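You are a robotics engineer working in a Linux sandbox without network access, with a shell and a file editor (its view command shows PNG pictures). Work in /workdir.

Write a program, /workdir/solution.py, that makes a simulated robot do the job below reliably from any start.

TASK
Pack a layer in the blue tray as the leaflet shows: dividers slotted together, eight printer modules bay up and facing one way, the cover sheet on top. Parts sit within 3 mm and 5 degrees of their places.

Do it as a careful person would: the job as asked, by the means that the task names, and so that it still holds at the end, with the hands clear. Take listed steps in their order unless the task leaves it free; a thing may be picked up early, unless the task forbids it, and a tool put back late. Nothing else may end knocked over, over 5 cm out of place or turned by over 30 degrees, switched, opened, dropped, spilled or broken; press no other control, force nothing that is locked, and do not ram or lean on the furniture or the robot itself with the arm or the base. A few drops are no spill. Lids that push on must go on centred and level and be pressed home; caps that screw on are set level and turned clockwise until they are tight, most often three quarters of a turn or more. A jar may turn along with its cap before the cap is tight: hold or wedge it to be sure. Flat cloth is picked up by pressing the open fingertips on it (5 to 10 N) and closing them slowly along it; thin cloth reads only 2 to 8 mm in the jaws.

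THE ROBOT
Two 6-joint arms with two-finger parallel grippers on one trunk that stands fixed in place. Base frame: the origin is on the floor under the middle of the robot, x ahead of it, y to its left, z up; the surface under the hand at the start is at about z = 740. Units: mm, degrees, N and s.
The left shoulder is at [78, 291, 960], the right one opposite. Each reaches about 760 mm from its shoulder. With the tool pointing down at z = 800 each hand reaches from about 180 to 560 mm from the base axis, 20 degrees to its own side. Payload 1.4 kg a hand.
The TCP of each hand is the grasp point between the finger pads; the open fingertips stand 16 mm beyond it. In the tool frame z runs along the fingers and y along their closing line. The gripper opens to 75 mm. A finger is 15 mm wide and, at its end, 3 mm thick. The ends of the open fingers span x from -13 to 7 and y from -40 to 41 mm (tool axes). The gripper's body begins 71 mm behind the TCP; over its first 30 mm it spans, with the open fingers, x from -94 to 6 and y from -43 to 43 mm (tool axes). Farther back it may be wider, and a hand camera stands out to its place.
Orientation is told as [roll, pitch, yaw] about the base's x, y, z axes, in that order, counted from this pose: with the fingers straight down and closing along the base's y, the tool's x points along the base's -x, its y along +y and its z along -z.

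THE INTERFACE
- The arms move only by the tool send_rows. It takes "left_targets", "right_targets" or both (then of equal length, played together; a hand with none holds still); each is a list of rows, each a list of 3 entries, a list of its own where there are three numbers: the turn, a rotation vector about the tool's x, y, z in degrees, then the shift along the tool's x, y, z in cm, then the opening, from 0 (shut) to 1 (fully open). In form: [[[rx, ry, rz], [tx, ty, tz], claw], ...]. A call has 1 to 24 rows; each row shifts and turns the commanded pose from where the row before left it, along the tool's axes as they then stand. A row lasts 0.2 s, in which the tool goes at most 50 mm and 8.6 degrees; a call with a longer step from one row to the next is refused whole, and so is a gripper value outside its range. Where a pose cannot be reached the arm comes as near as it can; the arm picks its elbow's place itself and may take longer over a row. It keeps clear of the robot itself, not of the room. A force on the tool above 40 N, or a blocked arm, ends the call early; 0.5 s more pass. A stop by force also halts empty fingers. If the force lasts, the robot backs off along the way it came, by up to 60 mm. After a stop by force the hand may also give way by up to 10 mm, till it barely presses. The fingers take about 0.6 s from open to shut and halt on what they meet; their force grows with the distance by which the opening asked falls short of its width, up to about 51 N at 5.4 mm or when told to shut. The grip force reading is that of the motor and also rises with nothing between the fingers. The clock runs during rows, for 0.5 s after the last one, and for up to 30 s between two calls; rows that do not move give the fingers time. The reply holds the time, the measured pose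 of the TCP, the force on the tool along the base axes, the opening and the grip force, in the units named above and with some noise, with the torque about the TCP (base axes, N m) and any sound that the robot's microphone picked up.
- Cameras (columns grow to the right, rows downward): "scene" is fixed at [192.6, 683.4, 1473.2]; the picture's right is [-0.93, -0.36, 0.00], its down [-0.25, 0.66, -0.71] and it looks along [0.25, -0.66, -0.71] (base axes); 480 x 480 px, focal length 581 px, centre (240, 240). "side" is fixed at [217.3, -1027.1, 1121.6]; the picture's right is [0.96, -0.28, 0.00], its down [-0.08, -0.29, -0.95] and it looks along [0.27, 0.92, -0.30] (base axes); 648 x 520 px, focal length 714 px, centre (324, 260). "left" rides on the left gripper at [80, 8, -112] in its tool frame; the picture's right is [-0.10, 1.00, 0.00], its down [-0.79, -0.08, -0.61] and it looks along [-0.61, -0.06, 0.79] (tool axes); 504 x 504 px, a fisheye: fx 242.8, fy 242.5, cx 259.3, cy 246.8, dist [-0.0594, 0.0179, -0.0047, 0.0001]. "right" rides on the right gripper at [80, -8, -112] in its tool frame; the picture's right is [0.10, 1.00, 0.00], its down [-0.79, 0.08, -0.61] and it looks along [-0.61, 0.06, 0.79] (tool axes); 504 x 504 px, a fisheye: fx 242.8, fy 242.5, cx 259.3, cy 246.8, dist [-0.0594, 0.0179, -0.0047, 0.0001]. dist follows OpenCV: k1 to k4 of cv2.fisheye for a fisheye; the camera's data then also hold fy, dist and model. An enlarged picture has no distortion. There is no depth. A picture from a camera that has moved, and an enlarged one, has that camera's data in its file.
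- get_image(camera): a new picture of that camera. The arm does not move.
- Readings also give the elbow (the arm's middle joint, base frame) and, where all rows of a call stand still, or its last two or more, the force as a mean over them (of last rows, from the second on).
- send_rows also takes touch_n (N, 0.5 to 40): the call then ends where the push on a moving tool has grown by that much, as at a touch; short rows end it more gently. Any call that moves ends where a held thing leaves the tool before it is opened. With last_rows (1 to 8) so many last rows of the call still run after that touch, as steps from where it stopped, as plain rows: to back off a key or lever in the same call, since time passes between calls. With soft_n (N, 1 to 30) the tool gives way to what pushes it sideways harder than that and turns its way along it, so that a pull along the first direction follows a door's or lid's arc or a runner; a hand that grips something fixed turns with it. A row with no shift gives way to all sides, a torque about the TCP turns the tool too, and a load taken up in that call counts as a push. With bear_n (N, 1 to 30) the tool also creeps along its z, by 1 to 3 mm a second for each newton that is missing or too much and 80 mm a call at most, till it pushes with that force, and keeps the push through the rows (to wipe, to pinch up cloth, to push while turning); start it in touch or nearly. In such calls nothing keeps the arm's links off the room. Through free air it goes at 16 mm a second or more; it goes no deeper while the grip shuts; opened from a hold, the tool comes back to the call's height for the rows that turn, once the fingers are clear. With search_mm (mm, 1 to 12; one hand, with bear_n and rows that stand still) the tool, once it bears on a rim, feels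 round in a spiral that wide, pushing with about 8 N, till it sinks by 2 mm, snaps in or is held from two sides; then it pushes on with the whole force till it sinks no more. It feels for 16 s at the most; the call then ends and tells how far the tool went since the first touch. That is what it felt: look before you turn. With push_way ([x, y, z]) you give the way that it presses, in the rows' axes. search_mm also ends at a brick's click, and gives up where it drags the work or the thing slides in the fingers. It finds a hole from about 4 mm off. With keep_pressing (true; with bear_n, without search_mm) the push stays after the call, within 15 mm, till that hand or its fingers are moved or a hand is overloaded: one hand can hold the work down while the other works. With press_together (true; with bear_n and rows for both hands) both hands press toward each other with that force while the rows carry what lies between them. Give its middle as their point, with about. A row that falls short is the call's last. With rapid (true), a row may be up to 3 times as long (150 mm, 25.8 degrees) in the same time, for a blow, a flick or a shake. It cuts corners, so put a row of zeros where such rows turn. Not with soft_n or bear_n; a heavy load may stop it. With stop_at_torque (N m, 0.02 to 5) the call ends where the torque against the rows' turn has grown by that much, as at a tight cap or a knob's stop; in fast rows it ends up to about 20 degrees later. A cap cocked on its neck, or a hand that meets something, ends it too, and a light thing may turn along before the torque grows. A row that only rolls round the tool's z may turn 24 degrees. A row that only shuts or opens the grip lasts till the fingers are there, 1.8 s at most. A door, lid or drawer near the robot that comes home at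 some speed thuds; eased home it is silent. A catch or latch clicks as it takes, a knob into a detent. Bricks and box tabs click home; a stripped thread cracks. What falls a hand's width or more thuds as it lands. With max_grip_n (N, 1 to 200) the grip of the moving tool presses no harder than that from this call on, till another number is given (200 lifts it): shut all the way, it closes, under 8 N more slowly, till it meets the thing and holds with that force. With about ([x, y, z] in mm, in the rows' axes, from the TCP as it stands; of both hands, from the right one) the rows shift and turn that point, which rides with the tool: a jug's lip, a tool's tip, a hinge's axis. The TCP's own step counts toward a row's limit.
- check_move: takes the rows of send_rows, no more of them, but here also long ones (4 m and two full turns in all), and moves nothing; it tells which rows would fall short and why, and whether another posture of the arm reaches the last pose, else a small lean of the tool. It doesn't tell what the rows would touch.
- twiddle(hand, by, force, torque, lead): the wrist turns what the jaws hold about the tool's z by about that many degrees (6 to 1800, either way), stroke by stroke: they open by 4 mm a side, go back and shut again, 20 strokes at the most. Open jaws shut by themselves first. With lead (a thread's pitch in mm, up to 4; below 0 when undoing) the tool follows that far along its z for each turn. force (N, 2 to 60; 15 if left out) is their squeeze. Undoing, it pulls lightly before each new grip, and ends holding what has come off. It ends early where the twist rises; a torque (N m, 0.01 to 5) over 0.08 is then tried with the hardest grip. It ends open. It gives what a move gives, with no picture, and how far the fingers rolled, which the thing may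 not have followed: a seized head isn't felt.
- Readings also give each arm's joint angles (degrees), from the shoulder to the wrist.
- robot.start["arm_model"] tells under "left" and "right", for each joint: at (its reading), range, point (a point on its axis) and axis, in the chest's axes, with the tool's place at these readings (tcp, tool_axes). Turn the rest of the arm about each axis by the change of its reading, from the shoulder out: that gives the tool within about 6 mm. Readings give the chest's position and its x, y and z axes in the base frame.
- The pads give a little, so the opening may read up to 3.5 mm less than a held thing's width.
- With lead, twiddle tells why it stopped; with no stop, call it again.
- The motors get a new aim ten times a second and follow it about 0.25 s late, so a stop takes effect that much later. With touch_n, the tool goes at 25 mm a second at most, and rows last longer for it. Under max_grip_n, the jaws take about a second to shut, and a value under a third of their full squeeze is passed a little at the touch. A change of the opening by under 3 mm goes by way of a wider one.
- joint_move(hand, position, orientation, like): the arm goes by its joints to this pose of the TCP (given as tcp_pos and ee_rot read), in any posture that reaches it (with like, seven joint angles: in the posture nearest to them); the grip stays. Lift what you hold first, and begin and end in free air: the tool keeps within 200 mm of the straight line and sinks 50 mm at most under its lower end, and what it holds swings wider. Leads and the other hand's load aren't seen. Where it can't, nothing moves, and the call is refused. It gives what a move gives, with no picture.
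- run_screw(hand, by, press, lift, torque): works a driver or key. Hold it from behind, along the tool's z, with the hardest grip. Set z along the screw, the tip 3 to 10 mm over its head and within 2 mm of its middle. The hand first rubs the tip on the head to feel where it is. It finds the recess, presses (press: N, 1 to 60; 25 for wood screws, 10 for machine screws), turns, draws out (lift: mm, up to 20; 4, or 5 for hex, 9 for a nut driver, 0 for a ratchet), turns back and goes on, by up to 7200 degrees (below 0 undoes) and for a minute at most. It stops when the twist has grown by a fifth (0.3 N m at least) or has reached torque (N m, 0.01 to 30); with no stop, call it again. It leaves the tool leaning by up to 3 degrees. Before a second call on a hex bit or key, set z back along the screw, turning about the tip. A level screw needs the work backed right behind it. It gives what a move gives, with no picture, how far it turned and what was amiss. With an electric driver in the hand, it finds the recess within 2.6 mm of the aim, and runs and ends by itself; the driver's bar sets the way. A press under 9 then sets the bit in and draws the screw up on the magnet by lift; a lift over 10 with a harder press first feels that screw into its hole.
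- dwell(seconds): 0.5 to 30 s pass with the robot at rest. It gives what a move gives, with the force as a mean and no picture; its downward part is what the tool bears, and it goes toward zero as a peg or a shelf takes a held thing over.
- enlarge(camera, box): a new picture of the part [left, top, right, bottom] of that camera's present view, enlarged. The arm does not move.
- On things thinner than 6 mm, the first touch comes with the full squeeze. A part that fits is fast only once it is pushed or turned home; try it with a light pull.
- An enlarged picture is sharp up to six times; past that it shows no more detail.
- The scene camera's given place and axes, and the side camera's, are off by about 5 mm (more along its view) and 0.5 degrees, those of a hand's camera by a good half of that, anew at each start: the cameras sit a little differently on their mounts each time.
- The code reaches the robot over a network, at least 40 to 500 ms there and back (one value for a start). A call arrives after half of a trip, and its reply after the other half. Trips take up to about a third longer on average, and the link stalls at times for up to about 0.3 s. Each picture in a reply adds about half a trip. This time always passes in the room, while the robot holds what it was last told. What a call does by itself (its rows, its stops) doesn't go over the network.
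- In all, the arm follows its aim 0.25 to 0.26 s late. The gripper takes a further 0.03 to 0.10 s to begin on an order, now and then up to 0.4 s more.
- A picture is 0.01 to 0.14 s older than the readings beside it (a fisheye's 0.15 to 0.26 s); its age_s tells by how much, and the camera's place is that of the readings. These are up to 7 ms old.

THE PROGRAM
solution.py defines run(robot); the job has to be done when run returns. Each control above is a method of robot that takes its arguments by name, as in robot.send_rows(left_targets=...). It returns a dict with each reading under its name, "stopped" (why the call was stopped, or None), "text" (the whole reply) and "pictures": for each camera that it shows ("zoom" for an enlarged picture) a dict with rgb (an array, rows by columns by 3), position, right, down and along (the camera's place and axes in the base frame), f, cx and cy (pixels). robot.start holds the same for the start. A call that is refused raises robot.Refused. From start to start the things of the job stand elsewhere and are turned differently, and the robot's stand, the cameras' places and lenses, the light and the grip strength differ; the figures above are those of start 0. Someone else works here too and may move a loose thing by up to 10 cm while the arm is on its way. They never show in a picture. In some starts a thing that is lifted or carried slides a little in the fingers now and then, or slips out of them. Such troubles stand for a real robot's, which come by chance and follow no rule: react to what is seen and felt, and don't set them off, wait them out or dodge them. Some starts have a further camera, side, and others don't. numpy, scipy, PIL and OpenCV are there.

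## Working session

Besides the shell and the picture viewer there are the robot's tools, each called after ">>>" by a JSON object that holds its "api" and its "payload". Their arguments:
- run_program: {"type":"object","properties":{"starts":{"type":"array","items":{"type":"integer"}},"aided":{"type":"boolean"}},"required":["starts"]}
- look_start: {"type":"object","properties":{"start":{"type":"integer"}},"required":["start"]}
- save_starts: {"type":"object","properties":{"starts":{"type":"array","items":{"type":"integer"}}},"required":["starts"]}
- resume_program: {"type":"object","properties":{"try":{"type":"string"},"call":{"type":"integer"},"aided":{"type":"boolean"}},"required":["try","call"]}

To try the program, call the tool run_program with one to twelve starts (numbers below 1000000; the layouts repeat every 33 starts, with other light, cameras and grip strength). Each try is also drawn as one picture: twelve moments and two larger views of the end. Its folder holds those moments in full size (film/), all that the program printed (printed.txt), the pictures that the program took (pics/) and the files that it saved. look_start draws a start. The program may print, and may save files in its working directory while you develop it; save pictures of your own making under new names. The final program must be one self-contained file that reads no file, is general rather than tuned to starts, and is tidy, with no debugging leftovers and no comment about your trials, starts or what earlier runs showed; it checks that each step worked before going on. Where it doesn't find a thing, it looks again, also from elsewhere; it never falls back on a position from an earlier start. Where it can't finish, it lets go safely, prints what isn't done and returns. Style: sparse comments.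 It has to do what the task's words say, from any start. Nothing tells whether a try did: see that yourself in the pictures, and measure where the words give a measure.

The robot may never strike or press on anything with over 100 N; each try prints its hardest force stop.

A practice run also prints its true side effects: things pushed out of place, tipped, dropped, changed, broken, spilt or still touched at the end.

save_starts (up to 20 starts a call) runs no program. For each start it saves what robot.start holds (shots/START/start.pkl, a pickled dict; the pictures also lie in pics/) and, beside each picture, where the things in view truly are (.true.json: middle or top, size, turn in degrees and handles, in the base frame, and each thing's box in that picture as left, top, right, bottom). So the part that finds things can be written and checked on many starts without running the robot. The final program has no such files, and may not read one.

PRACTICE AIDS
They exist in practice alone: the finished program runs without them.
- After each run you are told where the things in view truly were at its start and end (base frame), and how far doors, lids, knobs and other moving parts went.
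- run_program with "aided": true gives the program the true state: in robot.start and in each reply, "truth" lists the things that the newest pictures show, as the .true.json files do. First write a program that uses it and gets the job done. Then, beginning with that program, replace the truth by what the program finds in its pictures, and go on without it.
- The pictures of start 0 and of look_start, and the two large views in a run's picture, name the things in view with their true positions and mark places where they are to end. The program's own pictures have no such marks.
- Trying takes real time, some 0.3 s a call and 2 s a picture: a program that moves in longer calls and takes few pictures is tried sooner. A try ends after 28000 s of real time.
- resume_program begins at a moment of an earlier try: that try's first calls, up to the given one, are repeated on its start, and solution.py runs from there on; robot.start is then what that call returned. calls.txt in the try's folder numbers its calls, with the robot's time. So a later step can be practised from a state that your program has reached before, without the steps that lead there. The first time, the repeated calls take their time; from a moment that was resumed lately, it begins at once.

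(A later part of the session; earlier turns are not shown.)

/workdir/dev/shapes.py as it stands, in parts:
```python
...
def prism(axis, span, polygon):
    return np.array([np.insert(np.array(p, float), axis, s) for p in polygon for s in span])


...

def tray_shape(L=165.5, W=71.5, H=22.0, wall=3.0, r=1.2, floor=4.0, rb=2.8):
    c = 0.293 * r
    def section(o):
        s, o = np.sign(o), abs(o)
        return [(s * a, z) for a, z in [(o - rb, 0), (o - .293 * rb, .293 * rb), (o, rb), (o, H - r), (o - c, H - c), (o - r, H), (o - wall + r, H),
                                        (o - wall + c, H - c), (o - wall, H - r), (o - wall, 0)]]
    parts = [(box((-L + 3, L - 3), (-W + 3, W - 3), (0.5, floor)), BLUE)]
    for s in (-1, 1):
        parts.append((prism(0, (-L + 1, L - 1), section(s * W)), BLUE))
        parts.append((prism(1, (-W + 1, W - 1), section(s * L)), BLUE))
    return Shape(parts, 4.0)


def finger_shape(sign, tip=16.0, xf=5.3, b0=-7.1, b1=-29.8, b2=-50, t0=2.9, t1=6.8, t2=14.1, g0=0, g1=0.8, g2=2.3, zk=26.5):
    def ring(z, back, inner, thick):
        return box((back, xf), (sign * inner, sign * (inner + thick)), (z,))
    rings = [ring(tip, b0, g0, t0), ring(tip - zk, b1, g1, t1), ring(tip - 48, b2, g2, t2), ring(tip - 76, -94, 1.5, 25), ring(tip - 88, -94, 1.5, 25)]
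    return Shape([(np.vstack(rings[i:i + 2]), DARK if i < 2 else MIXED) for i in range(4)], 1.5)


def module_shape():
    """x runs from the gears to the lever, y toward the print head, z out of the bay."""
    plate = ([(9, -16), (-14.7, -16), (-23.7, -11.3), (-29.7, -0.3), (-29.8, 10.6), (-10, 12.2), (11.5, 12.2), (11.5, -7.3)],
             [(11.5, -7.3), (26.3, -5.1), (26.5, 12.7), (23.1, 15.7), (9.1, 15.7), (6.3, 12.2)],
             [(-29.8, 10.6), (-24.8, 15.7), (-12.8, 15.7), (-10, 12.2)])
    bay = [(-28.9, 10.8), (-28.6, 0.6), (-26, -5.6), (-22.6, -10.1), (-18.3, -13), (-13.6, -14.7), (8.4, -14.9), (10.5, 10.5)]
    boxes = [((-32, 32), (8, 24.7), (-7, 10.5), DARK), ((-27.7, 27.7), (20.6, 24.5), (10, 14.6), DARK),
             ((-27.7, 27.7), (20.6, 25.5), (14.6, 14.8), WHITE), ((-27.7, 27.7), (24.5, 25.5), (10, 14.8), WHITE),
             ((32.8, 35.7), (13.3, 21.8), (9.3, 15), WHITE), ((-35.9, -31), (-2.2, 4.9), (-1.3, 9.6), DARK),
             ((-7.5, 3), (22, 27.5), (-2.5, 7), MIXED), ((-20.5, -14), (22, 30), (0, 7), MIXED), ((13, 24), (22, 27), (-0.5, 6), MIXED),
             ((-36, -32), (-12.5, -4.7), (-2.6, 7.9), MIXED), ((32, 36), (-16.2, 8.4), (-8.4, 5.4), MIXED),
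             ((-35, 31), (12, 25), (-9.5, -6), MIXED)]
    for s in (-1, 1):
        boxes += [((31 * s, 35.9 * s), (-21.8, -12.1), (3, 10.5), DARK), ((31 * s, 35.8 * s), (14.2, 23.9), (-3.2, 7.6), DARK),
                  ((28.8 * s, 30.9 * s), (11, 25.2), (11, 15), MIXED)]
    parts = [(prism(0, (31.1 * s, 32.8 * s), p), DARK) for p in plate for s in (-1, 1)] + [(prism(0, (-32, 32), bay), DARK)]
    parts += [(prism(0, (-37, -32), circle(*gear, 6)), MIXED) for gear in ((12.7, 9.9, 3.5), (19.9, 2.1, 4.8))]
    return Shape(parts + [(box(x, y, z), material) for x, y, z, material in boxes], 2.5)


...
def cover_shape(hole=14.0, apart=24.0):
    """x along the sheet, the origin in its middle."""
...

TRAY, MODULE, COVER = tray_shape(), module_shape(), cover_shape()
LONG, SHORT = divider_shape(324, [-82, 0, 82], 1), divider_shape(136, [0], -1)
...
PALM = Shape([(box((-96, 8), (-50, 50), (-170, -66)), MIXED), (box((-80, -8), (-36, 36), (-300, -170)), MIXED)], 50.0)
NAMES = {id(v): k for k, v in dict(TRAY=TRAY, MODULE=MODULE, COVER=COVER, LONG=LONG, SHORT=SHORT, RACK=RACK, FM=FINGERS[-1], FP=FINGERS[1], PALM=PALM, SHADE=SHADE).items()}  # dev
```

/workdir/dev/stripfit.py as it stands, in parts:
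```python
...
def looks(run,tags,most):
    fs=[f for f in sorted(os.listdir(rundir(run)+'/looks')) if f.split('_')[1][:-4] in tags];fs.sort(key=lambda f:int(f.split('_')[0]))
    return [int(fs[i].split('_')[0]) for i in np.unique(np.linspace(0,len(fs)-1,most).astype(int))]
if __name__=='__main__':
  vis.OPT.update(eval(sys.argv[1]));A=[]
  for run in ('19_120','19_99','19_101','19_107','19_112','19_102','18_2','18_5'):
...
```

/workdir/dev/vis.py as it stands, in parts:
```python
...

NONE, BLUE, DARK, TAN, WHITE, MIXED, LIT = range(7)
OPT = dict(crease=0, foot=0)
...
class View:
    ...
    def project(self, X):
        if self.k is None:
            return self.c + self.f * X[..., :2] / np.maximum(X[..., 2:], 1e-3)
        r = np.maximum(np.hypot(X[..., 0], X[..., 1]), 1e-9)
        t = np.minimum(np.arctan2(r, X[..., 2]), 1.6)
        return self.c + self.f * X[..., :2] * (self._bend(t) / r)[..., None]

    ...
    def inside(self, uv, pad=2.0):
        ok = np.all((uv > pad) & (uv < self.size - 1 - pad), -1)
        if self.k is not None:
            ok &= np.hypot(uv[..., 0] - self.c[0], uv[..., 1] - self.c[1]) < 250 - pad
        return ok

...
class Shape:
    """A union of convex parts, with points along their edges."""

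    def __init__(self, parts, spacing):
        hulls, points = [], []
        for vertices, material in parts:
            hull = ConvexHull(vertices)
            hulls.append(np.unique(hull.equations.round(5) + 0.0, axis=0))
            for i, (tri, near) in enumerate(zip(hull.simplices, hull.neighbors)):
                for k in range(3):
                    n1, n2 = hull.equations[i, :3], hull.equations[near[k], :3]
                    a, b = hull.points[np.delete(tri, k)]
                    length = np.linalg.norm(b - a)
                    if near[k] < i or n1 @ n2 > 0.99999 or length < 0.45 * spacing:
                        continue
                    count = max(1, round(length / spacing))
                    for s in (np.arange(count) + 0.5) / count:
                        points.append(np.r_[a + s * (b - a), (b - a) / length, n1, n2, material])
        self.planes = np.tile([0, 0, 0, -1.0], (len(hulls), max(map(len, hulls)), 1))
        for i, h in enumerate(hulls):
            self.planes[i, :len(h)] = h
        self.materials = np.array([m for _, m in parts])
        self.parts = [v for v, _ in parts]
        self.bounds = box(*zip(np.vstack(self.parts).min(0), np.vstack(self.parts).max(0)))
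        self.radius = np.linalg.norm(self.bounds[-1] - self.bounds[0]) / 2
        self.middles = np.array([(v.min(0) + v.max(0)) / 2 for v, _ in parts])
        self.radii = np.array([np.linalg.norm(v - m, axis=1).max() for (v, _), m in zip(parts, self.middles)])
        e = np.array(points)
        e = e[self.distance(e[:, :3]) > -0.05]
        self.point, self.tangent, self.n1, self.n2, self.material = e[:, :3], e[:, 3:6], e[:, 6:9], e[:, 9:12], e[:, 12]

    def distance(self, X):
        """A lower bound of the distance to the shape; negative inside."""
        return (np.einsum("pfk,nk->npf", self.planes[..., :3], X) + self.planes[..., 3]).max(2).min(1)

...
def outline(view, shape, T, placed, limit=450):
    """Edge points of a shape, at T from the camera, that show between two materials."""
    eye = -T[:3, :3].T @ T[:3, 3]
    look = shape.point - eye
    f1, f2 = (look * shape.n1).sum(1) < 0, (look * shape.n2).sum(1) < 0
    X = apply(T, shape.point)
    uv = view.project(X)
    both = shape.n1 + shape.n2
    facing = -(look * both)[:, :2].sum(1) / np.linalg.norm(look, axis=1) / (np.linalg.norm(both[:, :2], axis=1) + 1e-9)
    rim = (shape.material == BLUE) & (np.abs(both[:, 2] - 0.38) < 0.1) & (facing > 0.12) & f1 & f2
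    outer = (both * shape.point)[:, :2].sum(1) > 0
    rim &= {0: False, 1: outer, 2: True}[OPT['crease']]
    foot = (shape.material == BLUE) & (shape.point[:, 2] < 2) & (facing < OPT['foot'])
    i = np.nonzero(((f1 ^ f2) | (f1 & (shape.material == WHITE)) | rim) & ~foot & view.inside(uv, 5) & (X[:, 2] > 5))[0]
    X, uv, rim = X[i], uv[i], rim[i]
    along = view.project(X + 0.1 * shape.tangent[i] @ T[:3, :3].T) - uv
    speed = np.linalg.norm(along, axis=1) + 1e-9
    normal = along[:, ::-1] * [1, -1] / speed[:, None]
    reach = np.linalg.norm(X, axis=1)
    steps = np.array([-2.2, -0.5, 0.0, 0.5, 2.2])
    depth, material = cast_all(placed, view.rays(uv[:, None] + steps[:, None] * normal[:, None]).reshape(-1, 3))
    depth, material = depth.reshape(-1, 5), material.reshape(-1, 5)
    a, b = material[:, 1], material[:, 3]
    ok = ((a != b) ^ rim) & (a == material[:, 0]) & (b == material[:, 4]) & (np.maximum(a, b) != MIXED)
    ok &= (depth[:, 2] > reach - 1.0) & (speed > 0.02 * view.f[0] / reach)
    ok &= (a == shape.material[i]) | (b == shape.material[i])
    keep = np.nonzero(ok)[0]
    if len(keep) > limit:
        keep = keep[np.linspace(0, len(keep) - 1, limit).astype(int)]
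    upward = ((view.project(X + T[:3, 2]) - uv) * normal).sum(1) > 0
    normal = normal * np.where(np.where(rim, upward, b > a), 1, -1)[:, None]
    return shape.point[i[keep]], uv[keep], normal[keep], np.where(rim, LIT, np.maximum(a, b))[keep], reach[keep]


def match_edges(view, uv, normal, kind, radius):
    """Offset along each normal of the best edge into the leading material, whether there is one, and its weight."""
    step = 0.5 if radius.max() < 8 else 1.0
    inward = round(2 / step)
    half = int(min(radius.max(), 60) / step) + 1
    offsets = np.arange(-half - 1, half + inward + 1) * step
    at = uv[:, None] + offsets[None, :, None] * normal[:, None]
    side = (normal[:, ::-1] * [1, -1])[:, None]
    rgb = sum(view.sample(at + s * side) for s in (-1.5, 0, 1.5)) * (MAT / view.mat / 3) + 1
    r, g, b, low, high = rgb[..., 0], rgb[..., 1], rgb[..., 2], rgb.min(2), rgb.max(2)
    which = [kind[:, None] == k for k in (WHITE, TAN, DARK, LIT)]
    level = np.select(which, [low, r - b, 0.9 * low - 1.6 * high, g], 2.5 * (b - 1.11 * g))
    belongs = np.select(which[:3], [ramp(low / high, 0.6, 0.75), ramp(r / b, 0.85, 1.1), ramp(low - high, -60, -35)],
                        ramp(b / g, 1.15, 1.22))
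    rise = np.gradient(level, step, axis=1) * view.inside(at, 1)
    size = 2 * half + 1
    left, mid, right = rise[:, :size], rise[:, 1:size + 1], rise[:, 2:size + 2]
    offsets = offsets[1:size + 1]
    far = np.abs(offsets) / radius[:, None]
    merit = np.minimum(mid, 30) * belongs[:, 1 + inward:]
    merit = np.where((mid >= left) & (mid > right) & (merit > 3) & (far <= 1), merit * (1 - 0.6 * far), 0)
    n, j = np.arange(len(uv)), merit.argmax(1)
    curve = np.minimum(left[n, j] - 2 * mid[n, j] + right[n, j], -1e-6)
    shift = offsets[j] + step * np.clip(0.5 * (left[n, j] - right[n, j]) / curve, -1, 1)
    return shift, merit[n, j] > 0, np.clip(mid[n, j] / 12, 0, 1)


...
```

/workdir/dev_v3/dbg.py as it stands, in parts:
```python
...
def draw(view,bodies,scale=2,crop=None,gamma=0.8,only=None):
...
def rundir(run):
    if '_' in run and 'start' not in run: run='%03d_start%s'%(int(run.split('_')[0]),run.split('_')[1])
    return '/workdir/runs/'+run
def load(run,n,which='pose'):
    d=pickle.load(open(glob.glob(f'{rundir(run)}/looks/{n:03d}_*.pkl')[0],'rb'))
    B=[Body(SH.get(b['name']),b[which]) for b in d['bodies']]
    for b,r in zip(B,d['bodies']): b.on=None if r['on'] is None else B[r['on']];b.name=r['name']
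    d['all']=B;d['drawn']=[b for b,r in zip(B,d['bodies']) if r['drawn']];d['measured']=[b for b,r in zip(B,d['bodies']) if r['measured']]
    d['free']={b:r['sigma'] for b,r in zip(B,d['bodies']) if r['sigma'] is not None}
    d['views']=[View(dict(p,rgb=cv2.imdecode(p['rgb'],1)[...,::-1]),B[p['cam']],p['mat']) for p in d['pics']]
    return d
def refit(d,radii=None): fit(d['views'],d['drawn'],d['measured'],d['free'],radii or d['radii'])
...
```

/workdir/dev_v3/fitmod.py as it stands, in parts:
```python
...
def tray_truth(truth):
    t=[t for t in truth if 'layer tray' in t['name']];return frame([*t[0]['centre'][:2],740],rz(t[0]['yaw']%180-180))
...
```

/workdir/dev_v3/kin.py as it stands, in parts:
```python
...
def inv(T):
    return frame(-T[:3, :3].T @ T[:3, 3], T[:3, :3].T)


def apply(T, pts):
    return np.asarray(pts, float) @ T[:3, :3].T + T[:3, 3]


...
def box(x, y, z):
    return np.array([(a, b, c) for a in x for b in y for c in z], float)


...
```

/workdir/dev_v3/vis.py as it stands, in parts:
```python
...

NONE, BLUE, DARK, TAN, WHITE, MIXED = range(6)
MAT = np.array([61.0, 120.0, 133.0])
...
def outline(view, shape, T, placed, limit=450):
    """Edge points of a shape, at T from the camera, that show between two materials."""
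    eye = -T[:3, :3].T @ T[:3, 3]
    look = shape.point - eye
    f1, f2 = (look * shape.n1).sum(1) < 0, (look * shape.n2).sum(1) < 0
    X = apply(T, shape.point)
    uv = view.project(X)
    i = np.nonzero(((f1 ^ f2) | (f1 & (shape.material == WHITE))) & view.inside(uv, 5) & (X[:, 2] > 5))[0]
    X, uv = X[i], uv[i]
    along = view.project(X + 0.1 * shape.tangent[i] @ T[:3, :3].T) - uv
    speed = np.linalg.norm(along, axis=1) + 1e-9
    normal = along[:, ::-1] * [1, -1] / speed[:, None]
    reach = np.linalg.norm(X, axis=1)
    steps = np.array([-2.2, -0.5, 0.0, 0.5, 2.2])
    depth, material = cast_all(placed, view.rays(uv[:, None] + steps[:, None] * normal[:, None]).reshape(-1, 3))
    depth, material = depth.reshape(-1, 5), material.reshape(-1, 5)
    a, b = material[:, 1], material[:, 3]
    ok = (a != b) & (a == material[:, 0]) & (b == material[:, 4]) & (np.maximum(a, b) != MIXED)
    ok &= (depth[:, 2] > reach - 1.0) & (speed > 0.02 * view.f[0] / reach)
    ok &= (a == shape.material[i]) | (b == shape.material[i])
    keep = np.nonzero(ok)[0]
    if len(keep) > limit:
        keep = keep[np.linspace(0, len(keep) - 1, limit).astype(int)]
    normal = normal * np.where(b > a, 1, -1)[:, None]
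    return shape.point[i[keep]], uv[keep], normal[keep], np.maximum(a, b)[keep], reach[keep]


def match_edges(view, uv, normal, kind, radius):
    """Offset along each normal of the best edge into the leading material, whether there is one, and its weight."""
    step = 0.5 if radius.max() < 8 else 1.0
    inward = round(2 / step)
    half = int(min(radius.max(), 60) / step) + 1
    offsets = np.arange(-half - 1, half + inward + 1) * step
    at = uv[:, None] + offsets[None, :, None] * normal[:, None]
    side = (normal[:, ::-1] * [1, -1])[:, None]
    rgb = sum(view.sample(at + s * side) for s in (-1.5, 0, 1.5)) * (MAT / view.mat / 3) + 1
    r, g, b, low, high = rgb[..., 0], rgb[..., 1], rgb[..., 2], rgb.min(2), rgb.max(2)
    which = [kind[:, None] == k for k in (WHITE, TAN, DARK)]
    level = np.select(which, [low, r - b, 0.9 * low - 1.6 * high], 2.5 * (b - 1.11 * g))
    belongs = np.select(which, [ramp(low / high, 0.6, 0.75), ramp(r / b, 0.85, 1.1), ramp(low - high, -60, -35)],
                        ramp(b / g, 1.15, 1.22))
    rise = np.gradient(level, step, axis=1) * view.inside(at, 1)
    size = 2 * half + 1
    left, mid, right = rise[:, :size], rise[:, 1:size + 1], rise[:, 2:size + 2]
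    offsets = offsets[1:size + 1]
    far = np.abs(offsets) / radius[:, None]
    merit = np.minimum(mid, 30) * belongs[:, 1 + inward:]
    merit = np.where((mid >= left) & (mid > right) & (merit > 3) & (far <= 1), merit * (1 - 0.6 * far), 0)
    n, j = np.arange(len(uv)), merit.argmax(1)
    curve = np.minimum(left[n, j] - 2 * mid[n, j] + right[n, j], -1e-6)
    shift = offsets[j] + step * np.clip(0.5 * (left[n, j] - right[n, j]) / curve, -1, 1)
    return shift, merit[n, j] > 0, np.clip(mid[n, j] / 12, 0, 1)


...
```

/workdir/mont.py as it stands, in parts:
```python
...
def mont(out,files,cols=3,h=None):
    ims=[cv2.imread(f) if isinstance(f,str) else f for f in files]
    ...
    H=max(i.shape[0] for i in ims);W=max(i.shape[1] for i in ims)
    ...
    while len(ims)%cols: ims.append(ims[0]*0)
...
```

```bash
cd /workdir; sed -i "s/(shape.point\[:, 2\] < 2) & (facing < OPT\['foot'\])/(shape.point[:, 2] < 20) \& (facing < OPT['foot'])/" dev/vis.py; cat > dev/coverfit.py <<'E'
import sys;sys.path.insert(0,'/workdir/dev')
from stripfit import *
for opt in sys.argv[1:]:
  vis.OPT.update(eval(opt));print(opt);ims=[]
  for run in ('19_120','19_99','19_107','19_112','19_102'):
    E=[]
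    for n in looks(run,('cover',),6):
        d=load(run,n)
        if len(d['views'])<2: continue
        tray=[x for x in d['measured'] if x.name=='TRAY'][0];s=[x for x in d['free'] if x.name=='COVER'][0]
        for _ in range(2): refit(d,(5,3,1.8,1.2))
        T=tray_truth(d['truth']);p=(inv(tray.world)@s.world)[:3,3]
        e=min((p-apply(inv(T),t['centre']) for t in d['truth'] if 'cover sheet' in t['name']),key=np.linalg.norm)
        print(run,n,e,tray.shares[:2],tray.seen,s.shares[:2])
    if len(ims)<4: ims+=[draw(v,d['drawn'],2,only=d['measured']) for v in d['views']]
  mont('m.png',ims,2,900)
E
(python dev/coverfit.py "dict(crease=1,foot=2)" > /tmp/a0 & python dev/stripfit.py "dict(crease=1,foot=2)" > /tmp/a1; wait); cat /tmp/a0 /tmp/a1
```

```text
dict(crease=1,foot=2)
19_120 2913 [-0.49 -0.23  0.09] [0.93 0.93] 220 [0.92 0.89]
19_120 2914 [-0.99  0.07  0.01] [0.71 0.63] 176 [0.89 0.92]
19_120 2915 [-1.1  -0.38 -0.34] [0.73 0.56] 174 [0.9  0.92]
19_120 2916 [-1.25 -1.02  0.72] [0.71 0.56] 181 [0.87 0.92]
19_120 2917 [-1.11 -0.23  0.76] [0.71 0.5 ] 148 [0.69 0.96]
19_99 3846 [ 1.25  0.43 -0.66] [0.86 0.86] 260 [0.8  0.93]
19_99 3847 [0.71 0.8  0.67] [0.16 0.04] 221 [0.74 0.92]
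19_99 3848 [ 0.6   0.69 -0.29] [0.04 0.02] 212 [0.78 0.92]
19_99 3849 [-2.31 -2.42  1.31] [0.5  0.28] 114 [0.75 0.88]
19_99 3850 [ 0.43 -0.62  1.43] [0.08 0.02] 119 [0.93 0.99]
19_107 1508 [-0.24  0.08 -0.43] [0.91 0.87] 254 [0.87 0.85]
19_107 1509 [-0.65 -0.15  0.34] [0.27 0.05] 228 [0.9  0.96]
19_107 1510 [-1.21  0.29 -0.09] [0.19 0.06] 223 [0.87 0.97]
19_107 1511 [-1.12  0.12  0.8 ] [0.23 0.04] 224 [0.87 0.97]
19_107 1512 [-1.33 -0.92 -0.4 ] [0.11 0.09] 227 [0.88 0.97]
19_107 1513 [-1.44  0.47  1.1 ] [0.23 0.23] 232 [0.91 0.95]
19_112 2613 [-0.16  0.53 -0.24] [0.84 0.92] 238 [0.71 0.93]
19_112 2614 [-0.26  2.89  1.03] [0.17 0.41] 221 [0.83 0.98]
19_112 2615 [-0.27  2.71  0.6 ] [0.04 0.47] 209 [0.9  0.96]
19_112 2616 [ 1.55  2.75 -0.1 ] [0.05 0.36] 209 [0.88 0.96]
19_112 2617 [-1.78 -1.23  1.18] [0.3  0.32] 237 [0.89 0.96]
19_112 2618 [-0.95 -0.07  1.39] [0.38 0.05] 138 [0.94 0.97]
19_102 4327 [ 0.25  0.05 -0.42] [0.92 0.89] 237 [0.71 0.95]
19_102 4328 [-1.69  0.25 -0.08] [0.26 0.06] 233 [0.8  0.97]
19_102 4329 [-1.87 -1.42  1.67] [0.04 0.2 ] 241 [0.83 0.96]
19_102 4330 [-1.42 -0.96  0.72] [0.13 0.06] 221 [0.82 0.96]
19_102 4331 [-0.9   1.09  0.74] [0.15 0.15] 212 [0.9  0.93]
19_120 LONG 12 [-0.82 -0.9   0.96  0.97  0.99  0.97] SHORT 2 [ 0.02 -0.54 -0.38  0.98  0.95  0.94]
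19_99 LONG 5 [-0.56 -1.04  0.5   0.96  0.99  0.94] SHORT 9 [-0.1  -0.57  0.09  0.9   0.96  0.95]
19_101 LONG 3 [-0.09 -0.25  0.36  0.95  0.99  0.9 ] SHORT 11 [ 0.14  0.44 -0.12  0.85  0.97  0.91]
19_107 LONG 6 [-0.14  0.36  0.3   0.97  0.99  0.92] SHORT 8 [-0.   -0.55 -0.04  0.92  0.96  0.93]
19_112 LONG 4 [-0.54 -0.09  0.27  0.97  0.99  0.89] SHORT 10 [-0.22  0.1  -0.2   0.91  0.95  0.93]
19_102 LONG 8 [-0.13 -0.12 -0.41  0.97  0.99  0.93] SHORT 6 [-0.36 -0.04 -0.21  0.9   0.95  0.93]
18_2 LONG 9 [-0.55 -1.11  0.87  0.95  0.99  0.94] SHORT 5 [-0.77 -0.73  0.98  0.91  0.98  0.9 ]
18_5 LONG 5 [-0.97 -0.44 -0.23  0.89  0.99  0.67] SHORT 9 [-1.07  0.08 -0.19  0.91  0.95  0.94]
mean [-0.39 -0.34  0.16] sd [0.37 0.46 0.45]
```

View /workdir/m.png

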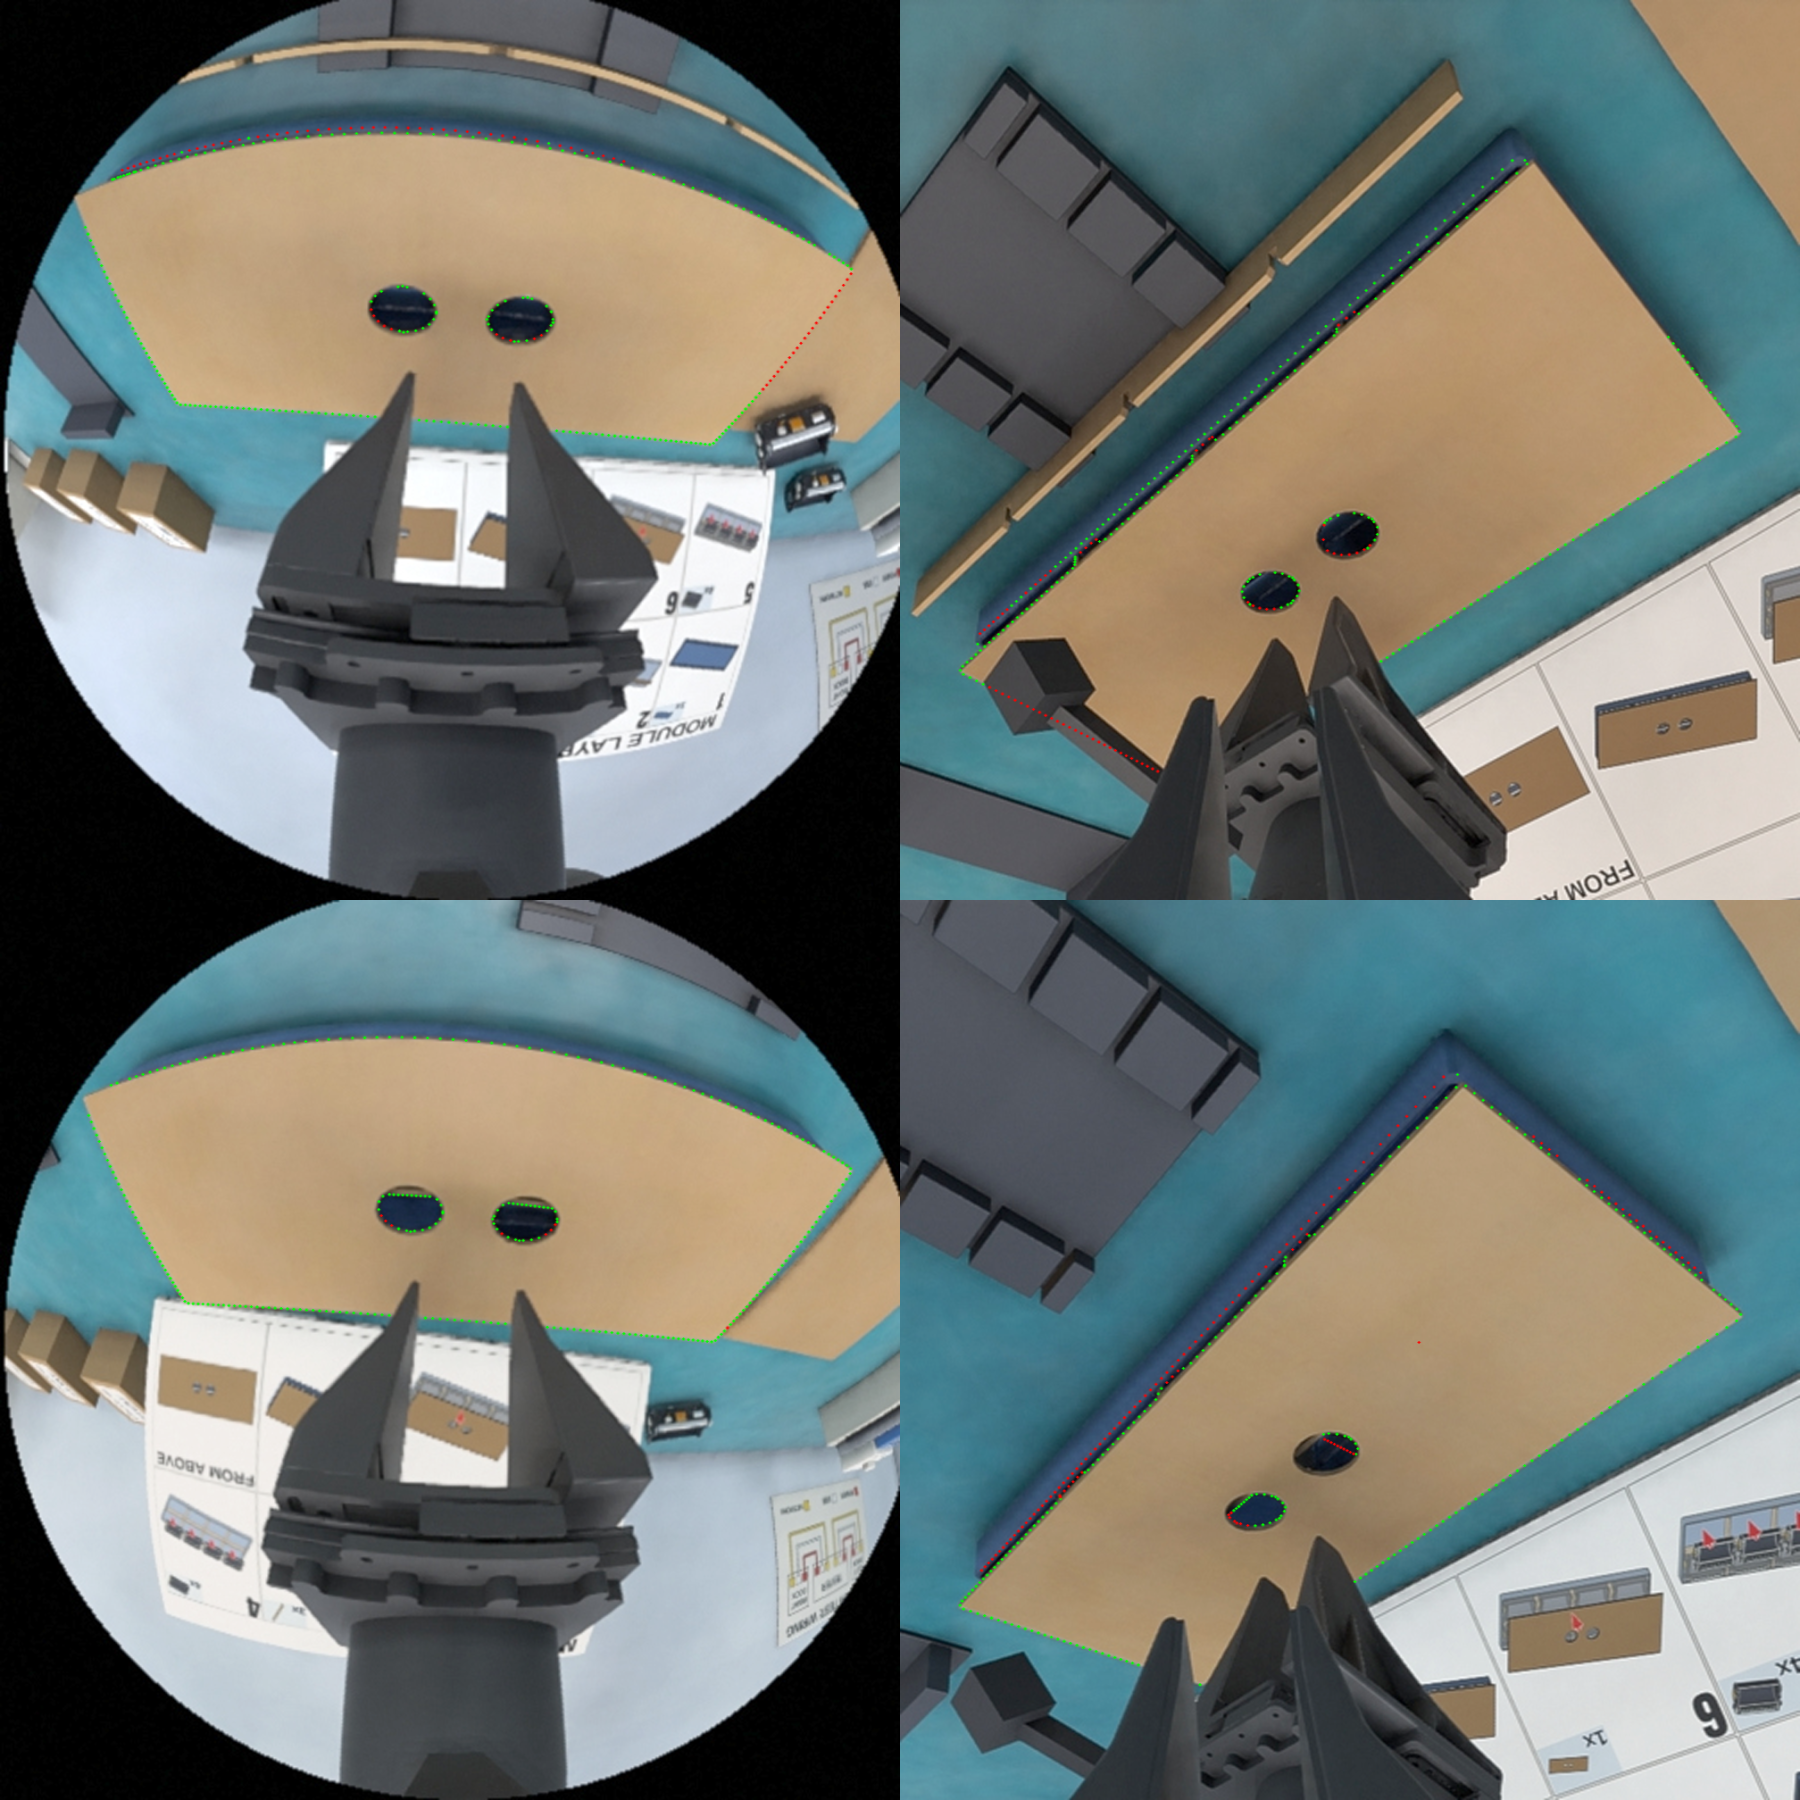

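```bash
cd /workdir; (python dev/coverfit.py "dict(crease=0,foot=-2)" > /tmp/a0 & python dev/coverfit.py "dict(crease=0,foot=0.3)" > /tmp/a1; wait); paste /tmp/a0 /tmp/a1; grep -E 'cover|STEP the' runs/019_start99/log.txt | grep -v look | tail -8 | cut -c1-200
```

```text
dict(crease=0,foot=-2)	dict(crease=0,foot=0.3)
19_120 2913 [-0.59 -0.34  0.43] [0.44 0.86] 250 [0.86 0.88]	19_120 2913 [-0.4   0.15  0.03] [0.67 0.87] 116 [0.91 0.89]
19_120 2914 [-0.88 -0.5   0.77] [0.91 0.77] 229 [0.9  0.91]	19_120 2914 [-1.18  0.12  0.1 ] [0.63 0.77] 104 [0.89 0.91]
19_120 2915 [-0.78 -0.97  0.81] [0.61 0.8 ] 195 [0.84 0.91]	19_120 2915 [-1.11 -0.35  0.21] [0.51 0.72] 103 [0.86 0.92]
19_120 2916 [-0.83 -1.1   1.02] [0.86 0.86] 205 [0.84 0.91]	19_120 2916 [-1.24 -1.04  0.84] [0.69 0.82] 139 [0.85 0.92]
19_120 2917 [-0.65 -0.59  1.26] [0.64 0.92] 191 [0.67 0.97]	19_120 2917 [-0.96 -0.14  0.82] [0.68 0.86] 94 [0.66 0.97]
19_99 3846 [ 1.53  0.1  -0.65] [0.79 0.87] 289 [0.79 0.94]	19_99 3846 [ 1.56  0.46 -0.67] [0.76 0.8 ] 157 [0.8  0.94]
19_99 3847 [1.01 0.41 0.72] [0.74 0.85] 246 [0.74 0.92]	19_99 3847 [0.95 0.68 0.38] [0.77 0.86] 141 [0.72 0.93]
19_99 3848 [0.59 0.07 0.18] [0.86 0.88] 236 [0.76 0.91]	19_99 3848 [ 0.74  0.35 -0.34] [0.63 0.85] 143 [0.79 0.91]
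19_99 3849 [0.09 0.01 0.41] [0.84 0.91] 227 [0.76 0.92]	19_99 3849 [-0.22  0.19  0.15] [0.56 0.91] 153 [0.75 0.92]
19_99 3850 [1.37 0.36 0.72] [0.77 0.92] 231 [0.93 0.99]	19_99 3850 [1.39 0.86 0.05] [0.83 0.86] 101 [0.93 0.99]
19_107 1508 [-0.03 -0.48 -0.42] [0.56 0.88] 284 [0.86 0.85]	19_107 1508 [ 0.13  0.19 -0.68] [0.62 0.81] 182 [0.88 0.85]
19_107 1509 [-0.79 -0.61  0.75] [0.32 0.89] 255 [0.91 0.96]	19_107 1509 [-0.46 -0.37  0.31] [0.27 0.85] 185 [0.93 0.96]
19_107 1510 [-0.58 -0.54 -0.12] [0.3 0.9] 246 [0.88 0.97]	19_107 1510 [-0.61 -0.34 -0.25] [0.22 0.85] 184 [0.88 0.97]
19_107 1511 [-0.97 -0.2   0.65] [0.46 0.86] 258 [0.84 0.96]	19_107 1511 [-0.98 -0.07  0.45] [0.43 0.84] 192 [0.84 0.96]
19_107 1512 [-1.07 -0.96 -0.04] [0.5  0.88] 262 [0.87 0.97]	19_107 1512 [-0.91 -0.84 -0.24] [0.34 0.84] 187 [0.89 0.97]
19_107 1513 [-1.63 -1.34  1.58] [0.56 0.96] 330 [0.92 0.95]	19_107 1513 [-1.97 -1.52  1.81] [0.51 0.91] 204 [0.92 0.95]
19_112 2613 [-0.31 -0.21  0.14] [0.74 0.9 ] 287 [0.69 0.94]	19_112 2613 [ 0.43  1.11 -1.05] [0.46 0.89] 151 [0.82 0.94]
19_112 2614 [-0.45 -0.33  1.08] [0.33 0.9 ] 241 [0.83 0.97]	19_112 2614 [-0.69 -0.15  1.04] [0.26 0.85] 110 [0.83 0.98]
19_112 2615 [-1.06 -1.06  1.23] [0.67 0.91] 229 [0.89 0.95]	19_112 2615 [-1.44 -0.67  0.57] [0.64 0.87] 110 [0.9  0.96]
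19_112 2616 [-0.07 -0.34  0.71] [0.71 0.87] 236 [0.86 0.94]	19_112 2616 [-0.74 -0.16  0.66] [0.74 0.81] 111 [0.88 0.95]
19_112 2617 [-0.42 -0.33  0.96] [0.75 0.89] 235 [0.89 0.97]	19_112 2617 [-0.69 -0.14  0.61] [0.64 0.85] 122 [0.9  0.96]
19_112 2618 [-0.57 -0.76  2.01] [0.68 0.93] 231 [0.92 0.97]	19_112 2618 [-0.89 -0.36  1.57] [0.69 0.89] 97 [0.94 0.97]
19_102 4327 [ 0.41 -0.36 -0.55] [0.74 0.84] 256 [0.66 0.95]	19_102 4327 [ 0.56 -0.   -0.75] [0.81 0.79] 143 [0.65 0.94]
19_102 4328 [-0.6  -0.14  1.06] [0.74 0.82] 237 [0.8  0.96]	19_102 4328 [-0.46  0.3   0.34] [0.63 0.85] 158 [0.78 0.95]
19_102 4329 [-0.53 -0.81  1.71] [0.84 0.88] 250 [0.83 0.95]	19_102 4329 [-0.22 -0.54  1.24] [0.94 0.89] 194 [0.84 0.96]
19_102 4330 [-1.03 -0.95  1.07] [0.65 0.86] 277 [0.82 0.96]	19_102 4330 [-1.03 -0.8   0.83] [0.55 0.84] 194 [0.82 0.95]
19_102 4331 [-0.88 -0.86  1.79] [0.64 0.9 ] 260 [0.9  0.93]	19_102 4331 [-0.53 -0.53  1.24] [0.6  0.88] 158 [0.91 0.93]
[65 113] STEP finding the cover
[67 124] cover vs truth [ 0.38 -1.21  0.5 ] yaw 0.1 tilt 0
[2268 3305] STEP the cover
[2285 3331]    cover [-0.17 -1.35 44.91  0.5   0.14 -0.09] [0.8  0.93 0.86] [0.91 0.88 0.81] [-1.  2. 82.]/179/1
[2288 3337]    cover [-0.54  0.31  8.84  0.45  0.03 -0.14] [0.72 0.93 0.78] [0.93 0.89 0.84] [ 0.  0. 45.]/179/0
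[2295 3348]    cover [ 0.88 -1.54  1.19 -0.19 -0.2   0.03] [0.76 0.92 0.79] [0.89 0.89 0.83] [-1.  2. 38.]/-180/0
[2299 3354]    cover [ 0.31  0.37  1.09 -0.26 -0.18  0.05] [0.77 0.91 0.78] [0.9  0.91 0.87] [ 0.  0. 38.]/-180/0
[2305 3363]    cover [ 0.53  0.32  1.21 -0.02 -0.07  0.02] [0.93 0.98 0.97] [0.9  0.93 0.87] [-1.  0. 37.]/-180/0
```

```bash
cd /workdir; cp dev_v3/vis.py dev/vis.py; python - <<'E'
s=open('dev/vis.py').read()
s=s.replace("NONE, BLUE, DARK, TAN, WHITE, MIXED = range(6)","NONE, BLUE, DARK, TAN, WHITE, MIXED, LIT = range(7)")
s=s.replace('''    """A union of convex parts, with points along their edges."""

    def __init__(self, parts, spacing):''','''    """A union of convex parts, with points along those of their edges that lie above a height."""

    def __init__(self, parts, spacing, above=-np.inf):''')
s=s.replace("""        e = e[self.distance(e[:, :3]) > -0.05]
""","""        e = e[(self.distance(e[:, :3]) > -0.05) & (e[:, 2] > above)]
""")
s=s.replace("""e[:, 9:12], e[:, 12]
""","""e[:, 9:12], e[:, 12]
        self.rim = np.zeros(len(e), bool)
""")
s=s.replace('''that show between two materials."""''','''that show between two materials or as a lit rim."""''')
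s=s.replace("""    f1, f2 = (look * shape.n1).sum(1) < 0, (look * shape.n2).sum(1) < 0
""","""    faces = -np.array([(look * n).sum(1) for n in (shape.n1, shape.n2)]) / np.linalg.norm(look, axis=1)
    (f1, f2), rim = faces > 0, shape.rim & (faces.min(0) > 0.12)
""")
s=s.replace("""    i = np.nonzero(((f1 ^ f2) | (f1 & (shape.material == WHITE))) & view.inside(uv, 5) & (X[:, 2] > 5))[0]
    X, uv = X[i], uv[i]
""","""    i = np.nonzero(((f1 ^ f2) | (f1 & (shape.material == WHITE)) | rim) & view.inside(uv, 5) & (X[:, 2] > 5))[0]
    X, uv, rim = X[i], uv[i], rim[i]
""")
s=s.replace("""    ok = (a != b) & (a == material[:, 0])""","""    ok = ((a != b) ^ rim) & (a == material[:, 0])""")
s=s.replace("""    normal = normal * np.where(b > a, 1, -1)[:, None]
    return shape.point[i[keep]], uv[keep], normal[keep], np.maximum(a, b)[keep], reach[keep]""","""    upward = ((view.project(X + T[:3, 2]) - uv) * normal).sum(1) > 0
    normal = normal * np.where(np.where(rim, upward, b > a), 1, -1)[:, None]
    return shape.point[i[keep]], uv[keep], normal[keep], np.where(rim, LIT, np.maximum(a, b))[keep], reach[keep]""")
s=s.replace("""    which = [kind[:, None] == k for k in (WHITE, TAN, DARK)]
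    level = np.select(which, [low, r - b, 0.9 * low - 1.6 * high], 2.5 * (b - 1.11 * g))
    belongs = np.select(which, [""","""    which = [kind[:, None] == k for k in (WHITE, TAN, DARK, LIT)]
    level = np.select(which, [low, r - b, 0.9 * low - 1.6 * high, g], 2.5 * (b - 1.11 * g))
    belongs = np.select(which[:3], [""")
open('dev/vis.py','w').write(s)
s=open('dev/shapes.py').read()
a=s.index("def tray_shape");b=s.index("def finger_shape")
s=s[:a]+'''def tray_shapes():
    """The tray as it is measured by its rim, and by its foot where the cover shades the rim."""
    section = np.array([(2.8, 0), (0.82, 0.82), (0, 2.8), (0, 20.8), (0.35, 21.65), (1.2, 22), (1.8, 22), (2.65, 21.65), (3, 20.8), (3, 0)])
    parts = [(box((-162.5, 162.5), (-68.5, 68.5), (0.5, 4)), BLUE)]
    for s in (-1, 1):
        parts.append((prism(0, (-164.5, 164.5), [(s * (71.5 - d), z) for d, z in section]), BLUE))
        parts.append((prism(1, (-70.5, 70.5), [(s * (165.5 - d), z) for d, z in section]), BLUE))
    lit = Shape(parts, 4.0, 20)
    lit.rim = (lit.point[:, 2] < 20.9) & np.any(np.abs(lit.point[:, :2]) > (165.4, 71.4), axis=1)
    return lit, Shape(parts, 4.0)


def finger_shape(sign):
    levels = ((16, -7.1, 0, 2.9), (-10.5, -29.8, 0.8, 6.8), (-32, -50, 2.3, 14.1), (-60, -94, 1.5, 25), (-72, -94, 1.5, 25))
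    rings = [box((back, 5.3), (sign * inner, sign * (inner + thick)), (z,)) for z, back, inner, thick in levels]
    return Shape([(np.vstack(rings[i:i + 2]), DARK if i < 2 else MIXED) for i in range(4)], 1.5)


'''+s[s.index("def module_shape"):]
s=s.replace("TRAY, MODULE, COVER = tray_shape(), module_shape(), cover_shape()","(TRAY, SHADED_TRAY), MODULE, COVER = tray_shapes(), module_shape(), cover_shape()")
s=s.replace("dict(TRAY=TRAY,","dict(TRAY=TRAY, FOOT=SHADED_TRAY,")
open('dev/shapes.py','w').write(s)
E
sed -i 's/  vis.OPT.update(eval(sys.argv\[1\]));A=\[\]/  A=[]/' dev/stripfit.py
cat > dev/t.py <<'E'
import sys;sys.path.insert(0,'/workdir/dev')
from stripfit import *
for run in ('19_101','19_112','19_99','19_107','19_102','19_120'):
    fs=sorted(os.listdir(rundir(run)+'/looks'),key=lambda f:int(f.split('_')[0]));last={};print(run)
    for f in fs[::3]:
        d=pickle.load(open(rundir(run)+'/looks/'+f,'rb'))
        for t in d['truth'] or []:
            if any(k in t['name'] for k in('layer tray','rack')):
                c=np.array(t['centre'][:2]+[t['yaw']])
                if t['name'] not in last or np.linalg.norm(c-last[t['name']])>7: print('  ',f,d['call'],t['name'][:20],c);last[t['name']]=c
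E
(python dev/stripfit.py > /tmp/a0 & python dev/t.py > /tmp/a1; wait); cat /tmp/a0 /tmp/a1
```

```text
19_120 LONG 12 [-0.82 -0.9   0.96  0.97  0.99  0.97] SHORT 2 [-0.   -0.54 -0.37  0.98  0.95  0.94]
19_99 LONG 5 [-0.55 -1.03  0.5   0.96  0.98  0.94] SHORT 9 [-0.1  -0.57  0.09  0.9   0.96  0.95]
19_101 LONG 3 [-0.08 -0.25  0.36  0.95  0.99  0.9 ] SHORT 11 [ 0.14  0.44 -0.11  0.85  0.97  0.91]
19_107 LONG 6 [-0.14  0.35  0.3   0.97  0.99  0.93] SHORT 8 [ 0.   -0.55 -0.04  0.92  0.96  0.93]
19_112 LONG 4 [-0.54 -0.1   0.28  0.97  0.99  0.88] SHORT 10 [-0.22  0.1  -0.2   0.91  0.95  0.93]
19_102 LONG 8 [-0.13 -0.12 -0.41  0.96  0.99  0.93] SHORT 6 [-0.36 -0.04 -0.2   0.9   0.95  0.93]
18_2 LONG 9 [-0.56 -1.11  0.88  0.95  0.99  0.94] SHORT 5 [-0.81 -0.74  1.    0.91  0.99  0.9 ]
18_5 LONG 5 [-0.97 -0.44 -0.23  0.89  0.99  0.67] SHORT 9 [-1.07  0.08 -0.19  0.91  0.95  0.94]
mean [-0.39 -0.34  0.16] sd [0.37 0.46 0.45]
19_101
   001_tray.pkl 8 blue layer tray [ 406. -286.  -93.]
   007_tray.pkl 20 divider rack [ 240. -268.  -84.]
   196_find.pkl 168 divider rack [ 267. -267.  -84.]
   514_module.pkl 572 blue layer tray [ 431. -187.  -86.]
   796_module.pkl 798 blue layer tray [391. -85. -91.]
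   2758_watch.pkl 2099 blue layer tray [401. -88. -92.]
   3343_watch.pkl 2434 blue layer tray [408. -89. -94.]
19_112
   001_tray.pkl 8 blue layer tray [ 477. -126.   92.]
   001_tray.pkl 8 divider rack [ 310. -136.  -96.]
   433_watch.pkl 608 blue layer tray [ 484. -123.   93.]
   2428_slid.pkl 1776 blue layer tray [ 491. -120.   92.]
19_99
   001_tray.pkl 8 blue layer tray [ 477. -142.   96.]
   001_tray.pkl 8 divider rack [310. -97. -85.]
   673_slid.pkl 683 blue layer tray [ 484. -144.   96.]
19_107
   001_tray.pkl 8 blue layer tray [ 474. -207.  -88.]
   001_tray.pkl 8 divider rack [ 311. -230.  -88.]
19_102
   001_tray.pkl 8 blue layer tray [ 597. -109.   97.]
   001_tray.pkl 8 divider rack [426. -91. -91.]
   175_find.pkl 128 blue layer tray [ 563. -120.   97.]
   4024_slid.pkl 2863 blue layer tray [ 570. -119.   97.]
19_120
   001_tray.pkl 8 blue layer tray [417. -77. -93.]
   010_tray.pkl 30 divider rack [219. -75. -92.]
   334_.pkl 968 divider rack [253. -75. -93.]
   367_over.pkl 1037 divider rack [269. -74. -93.]
```

```bash
cd /workdir; f() { grep -v '^      [A-Z]' runs/019_start101/log.txt | grep -v 'look ' | grep -v nudge | grep -v candidate | awk -v a=$1 -v b=$2 '{n=substr($1,2)+0} n>=a&&n<=b' | cut -c1-170; }; f 535 580; echo; f 755 805; for n in 505 509 510 511 512 513 514 790 791 792 793 794 795 796; do python - <<E
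import pickle,glob
f=glob.glob('runs/019_start101/looks/${n}_*')[0];d=pickle.load(open(f,'rb'));print(f[-16:],d['call'],[t['centre'] for t in d['truth'] if 'layer tray' in t['name']])
E
done
```

```text
[540 822]    watch [ 1.98 -6.37 36.7   0.01  6.05 -0.14] [0.57 0.37 0.39] [0.97 0.9  0.94]
[541 822]    watch [ 1.98 -6.43 37.01  0.07  6.24 -0.14] [0.76 0.79 0.85] [0.96 0.91 0.93]
[547 836]    watch [ 0.33 -4.36 36.12  1.78  4.93 -0.55] [0.78 0.76 0.8 ] [0.93 0.93 0.93]
[548 836]    watch [ 0.32 -4.33 36.28  1.72  4.74 -0.61] [0.81 0.79 0.81] [0.93 0.93 0.93]
[554 847]    watch [-0.66 -1.62 35.11  1.43  3.8  -0.15] [0.75 0.84 0.76] [0.92 0.97 0.94]
[555 847]    watch [-1.08 -1.32 34.54  0.88  5.66  0.12] [0.87 0.75 0.76] [0.92 0.97 0.94]
[561 858]    watch [-1.52  0.1  32.97  1.86  6.12  0.53] [0.79 0.79 0.81] [0.84 0.97 0.92]
[562 858]    watch [-1.43 -0.36 33.34  1.78  7.02  0.91] [0.86 0.8  0.86] [0.76 0.97 0.91]
[562 858] TROUBLE fill_cell (0,) a module does not go into its cell
[569 878] STEP module 2
[569 878] MOVE 1 right cell 0.0 [397.97  81.78 786.37] -89.83 grip 3.5 0.0 [ 444.11 -332.7   760.  ]
[572 884] vantage left 360 58 147.15

[755 1175]    watch [ 0.43 -6.07 50.89  5.07 -7.13 -2.09] [0.83 0.68 0.64] [0.79 0.8  0.71]
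[761 1188]    watch [-2.62  2.88 21.37  3.82  9.95 -0.61] [0.34 0.22 0.2 ] [0.7  0.87 0.69]
[762 1188]    watch [-2.78  3.61 21.1   4.06 10.3  -0.73] [0.75 0.68 0.63] [0.72 0.87 0.7 ]
[768 1202]    watch [-5.54  8.46 22.67  2.49  3.37 -0.57] [0.9  0.78 0.84] [0.74 0.86 0.72]
[769 1202]    watch [-5.5   8.43 22.73  2.48  3.42 -0.55] [0.91 0.78 0.84] [0.69 0.86 0.71]
[775 1214]    watch [-6.15 10.62 22.59  2.18  3.86  0.76] [0.83 0.85 0.89] [0.64 0.85 0.68]
[776 1214]    watch [-6.13 10.64 22.52  2.02  4.14  0.92] [0.85 0.85 0.88] [0.69 0.84 0.68]
[782 1225]    watch [-4.77 10.85 23.42  2.41  1.84 -0.16] [0.78 0.81 0.85] [0.74 0.85 0.7 ]
[783 1225]    watch [-4.62 10.71 23.55  2.3   1.95 -0.02] [0.75 0.79 0.85] [0.76 0.85 0.72]
[783 1225] TROUBLE fill_cell (1,) a module does not go into its cell
[785 1232] FAR [ -1.87   0.03  -0.02  16.49 -11.41   3.46] clock: 1232.1
[785 1232] TROUBLE withdraw () the right arm fell short
[787 1235] FAR [ -1.85  -0.67   0.83  15.89 -11.03   3.02] clock: 1235.3
[787 1235] TROUBLE withdraw () the right arm fell short
[795 1252] STEP module 3
[795 1252] MOVE 2 right cell 0.0 [394.    70.58 800.24] -96.08 grip 3.5 0.0 [ 468.92 -146.6   760.  ]
[798 1258] vantage left 360 58 145.52
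ks/505_watch.pkl 541 [[409.0, -286.0, 751.0]]
ks/509_watch.pkl 554 [[410.0, -286.0, 751.0]]
ks/510_watch.pkl 555 [[410.0, -286.0, 751.0]]
ks/511_watch.pkl 561 [[410.0, -286.0, 751.0]]
oks/512_slid.pkl 561 [[410.0, -286.0, 751.0]]
ks/513_watch.pkl 562 [[410.0, -286.0, 751.0]]
s/514_module.pkl 572 [[431.0, -187.0, 751.0]]
ks/790_watch.pkl 768 [[434.0, -186.0, 751.0]]
ks/791_watch.pkl 769 [[434.0, -186.0, 751.0]]
ks/792_watch.pkl 775 [[434.0, -186.0, 751.0]]
ks/793_watch.pkl 776 [[434.0, -186.0, 751.0]]
ks/794_watch.pkl 782 [[434.0, -186.0, 751.0]]
ks/795_watch.pkl 783 [[434.0, -186.0, 751.0]]
s/796_module.pkl 798 [[391.0, -85.0, 751.0]]
```

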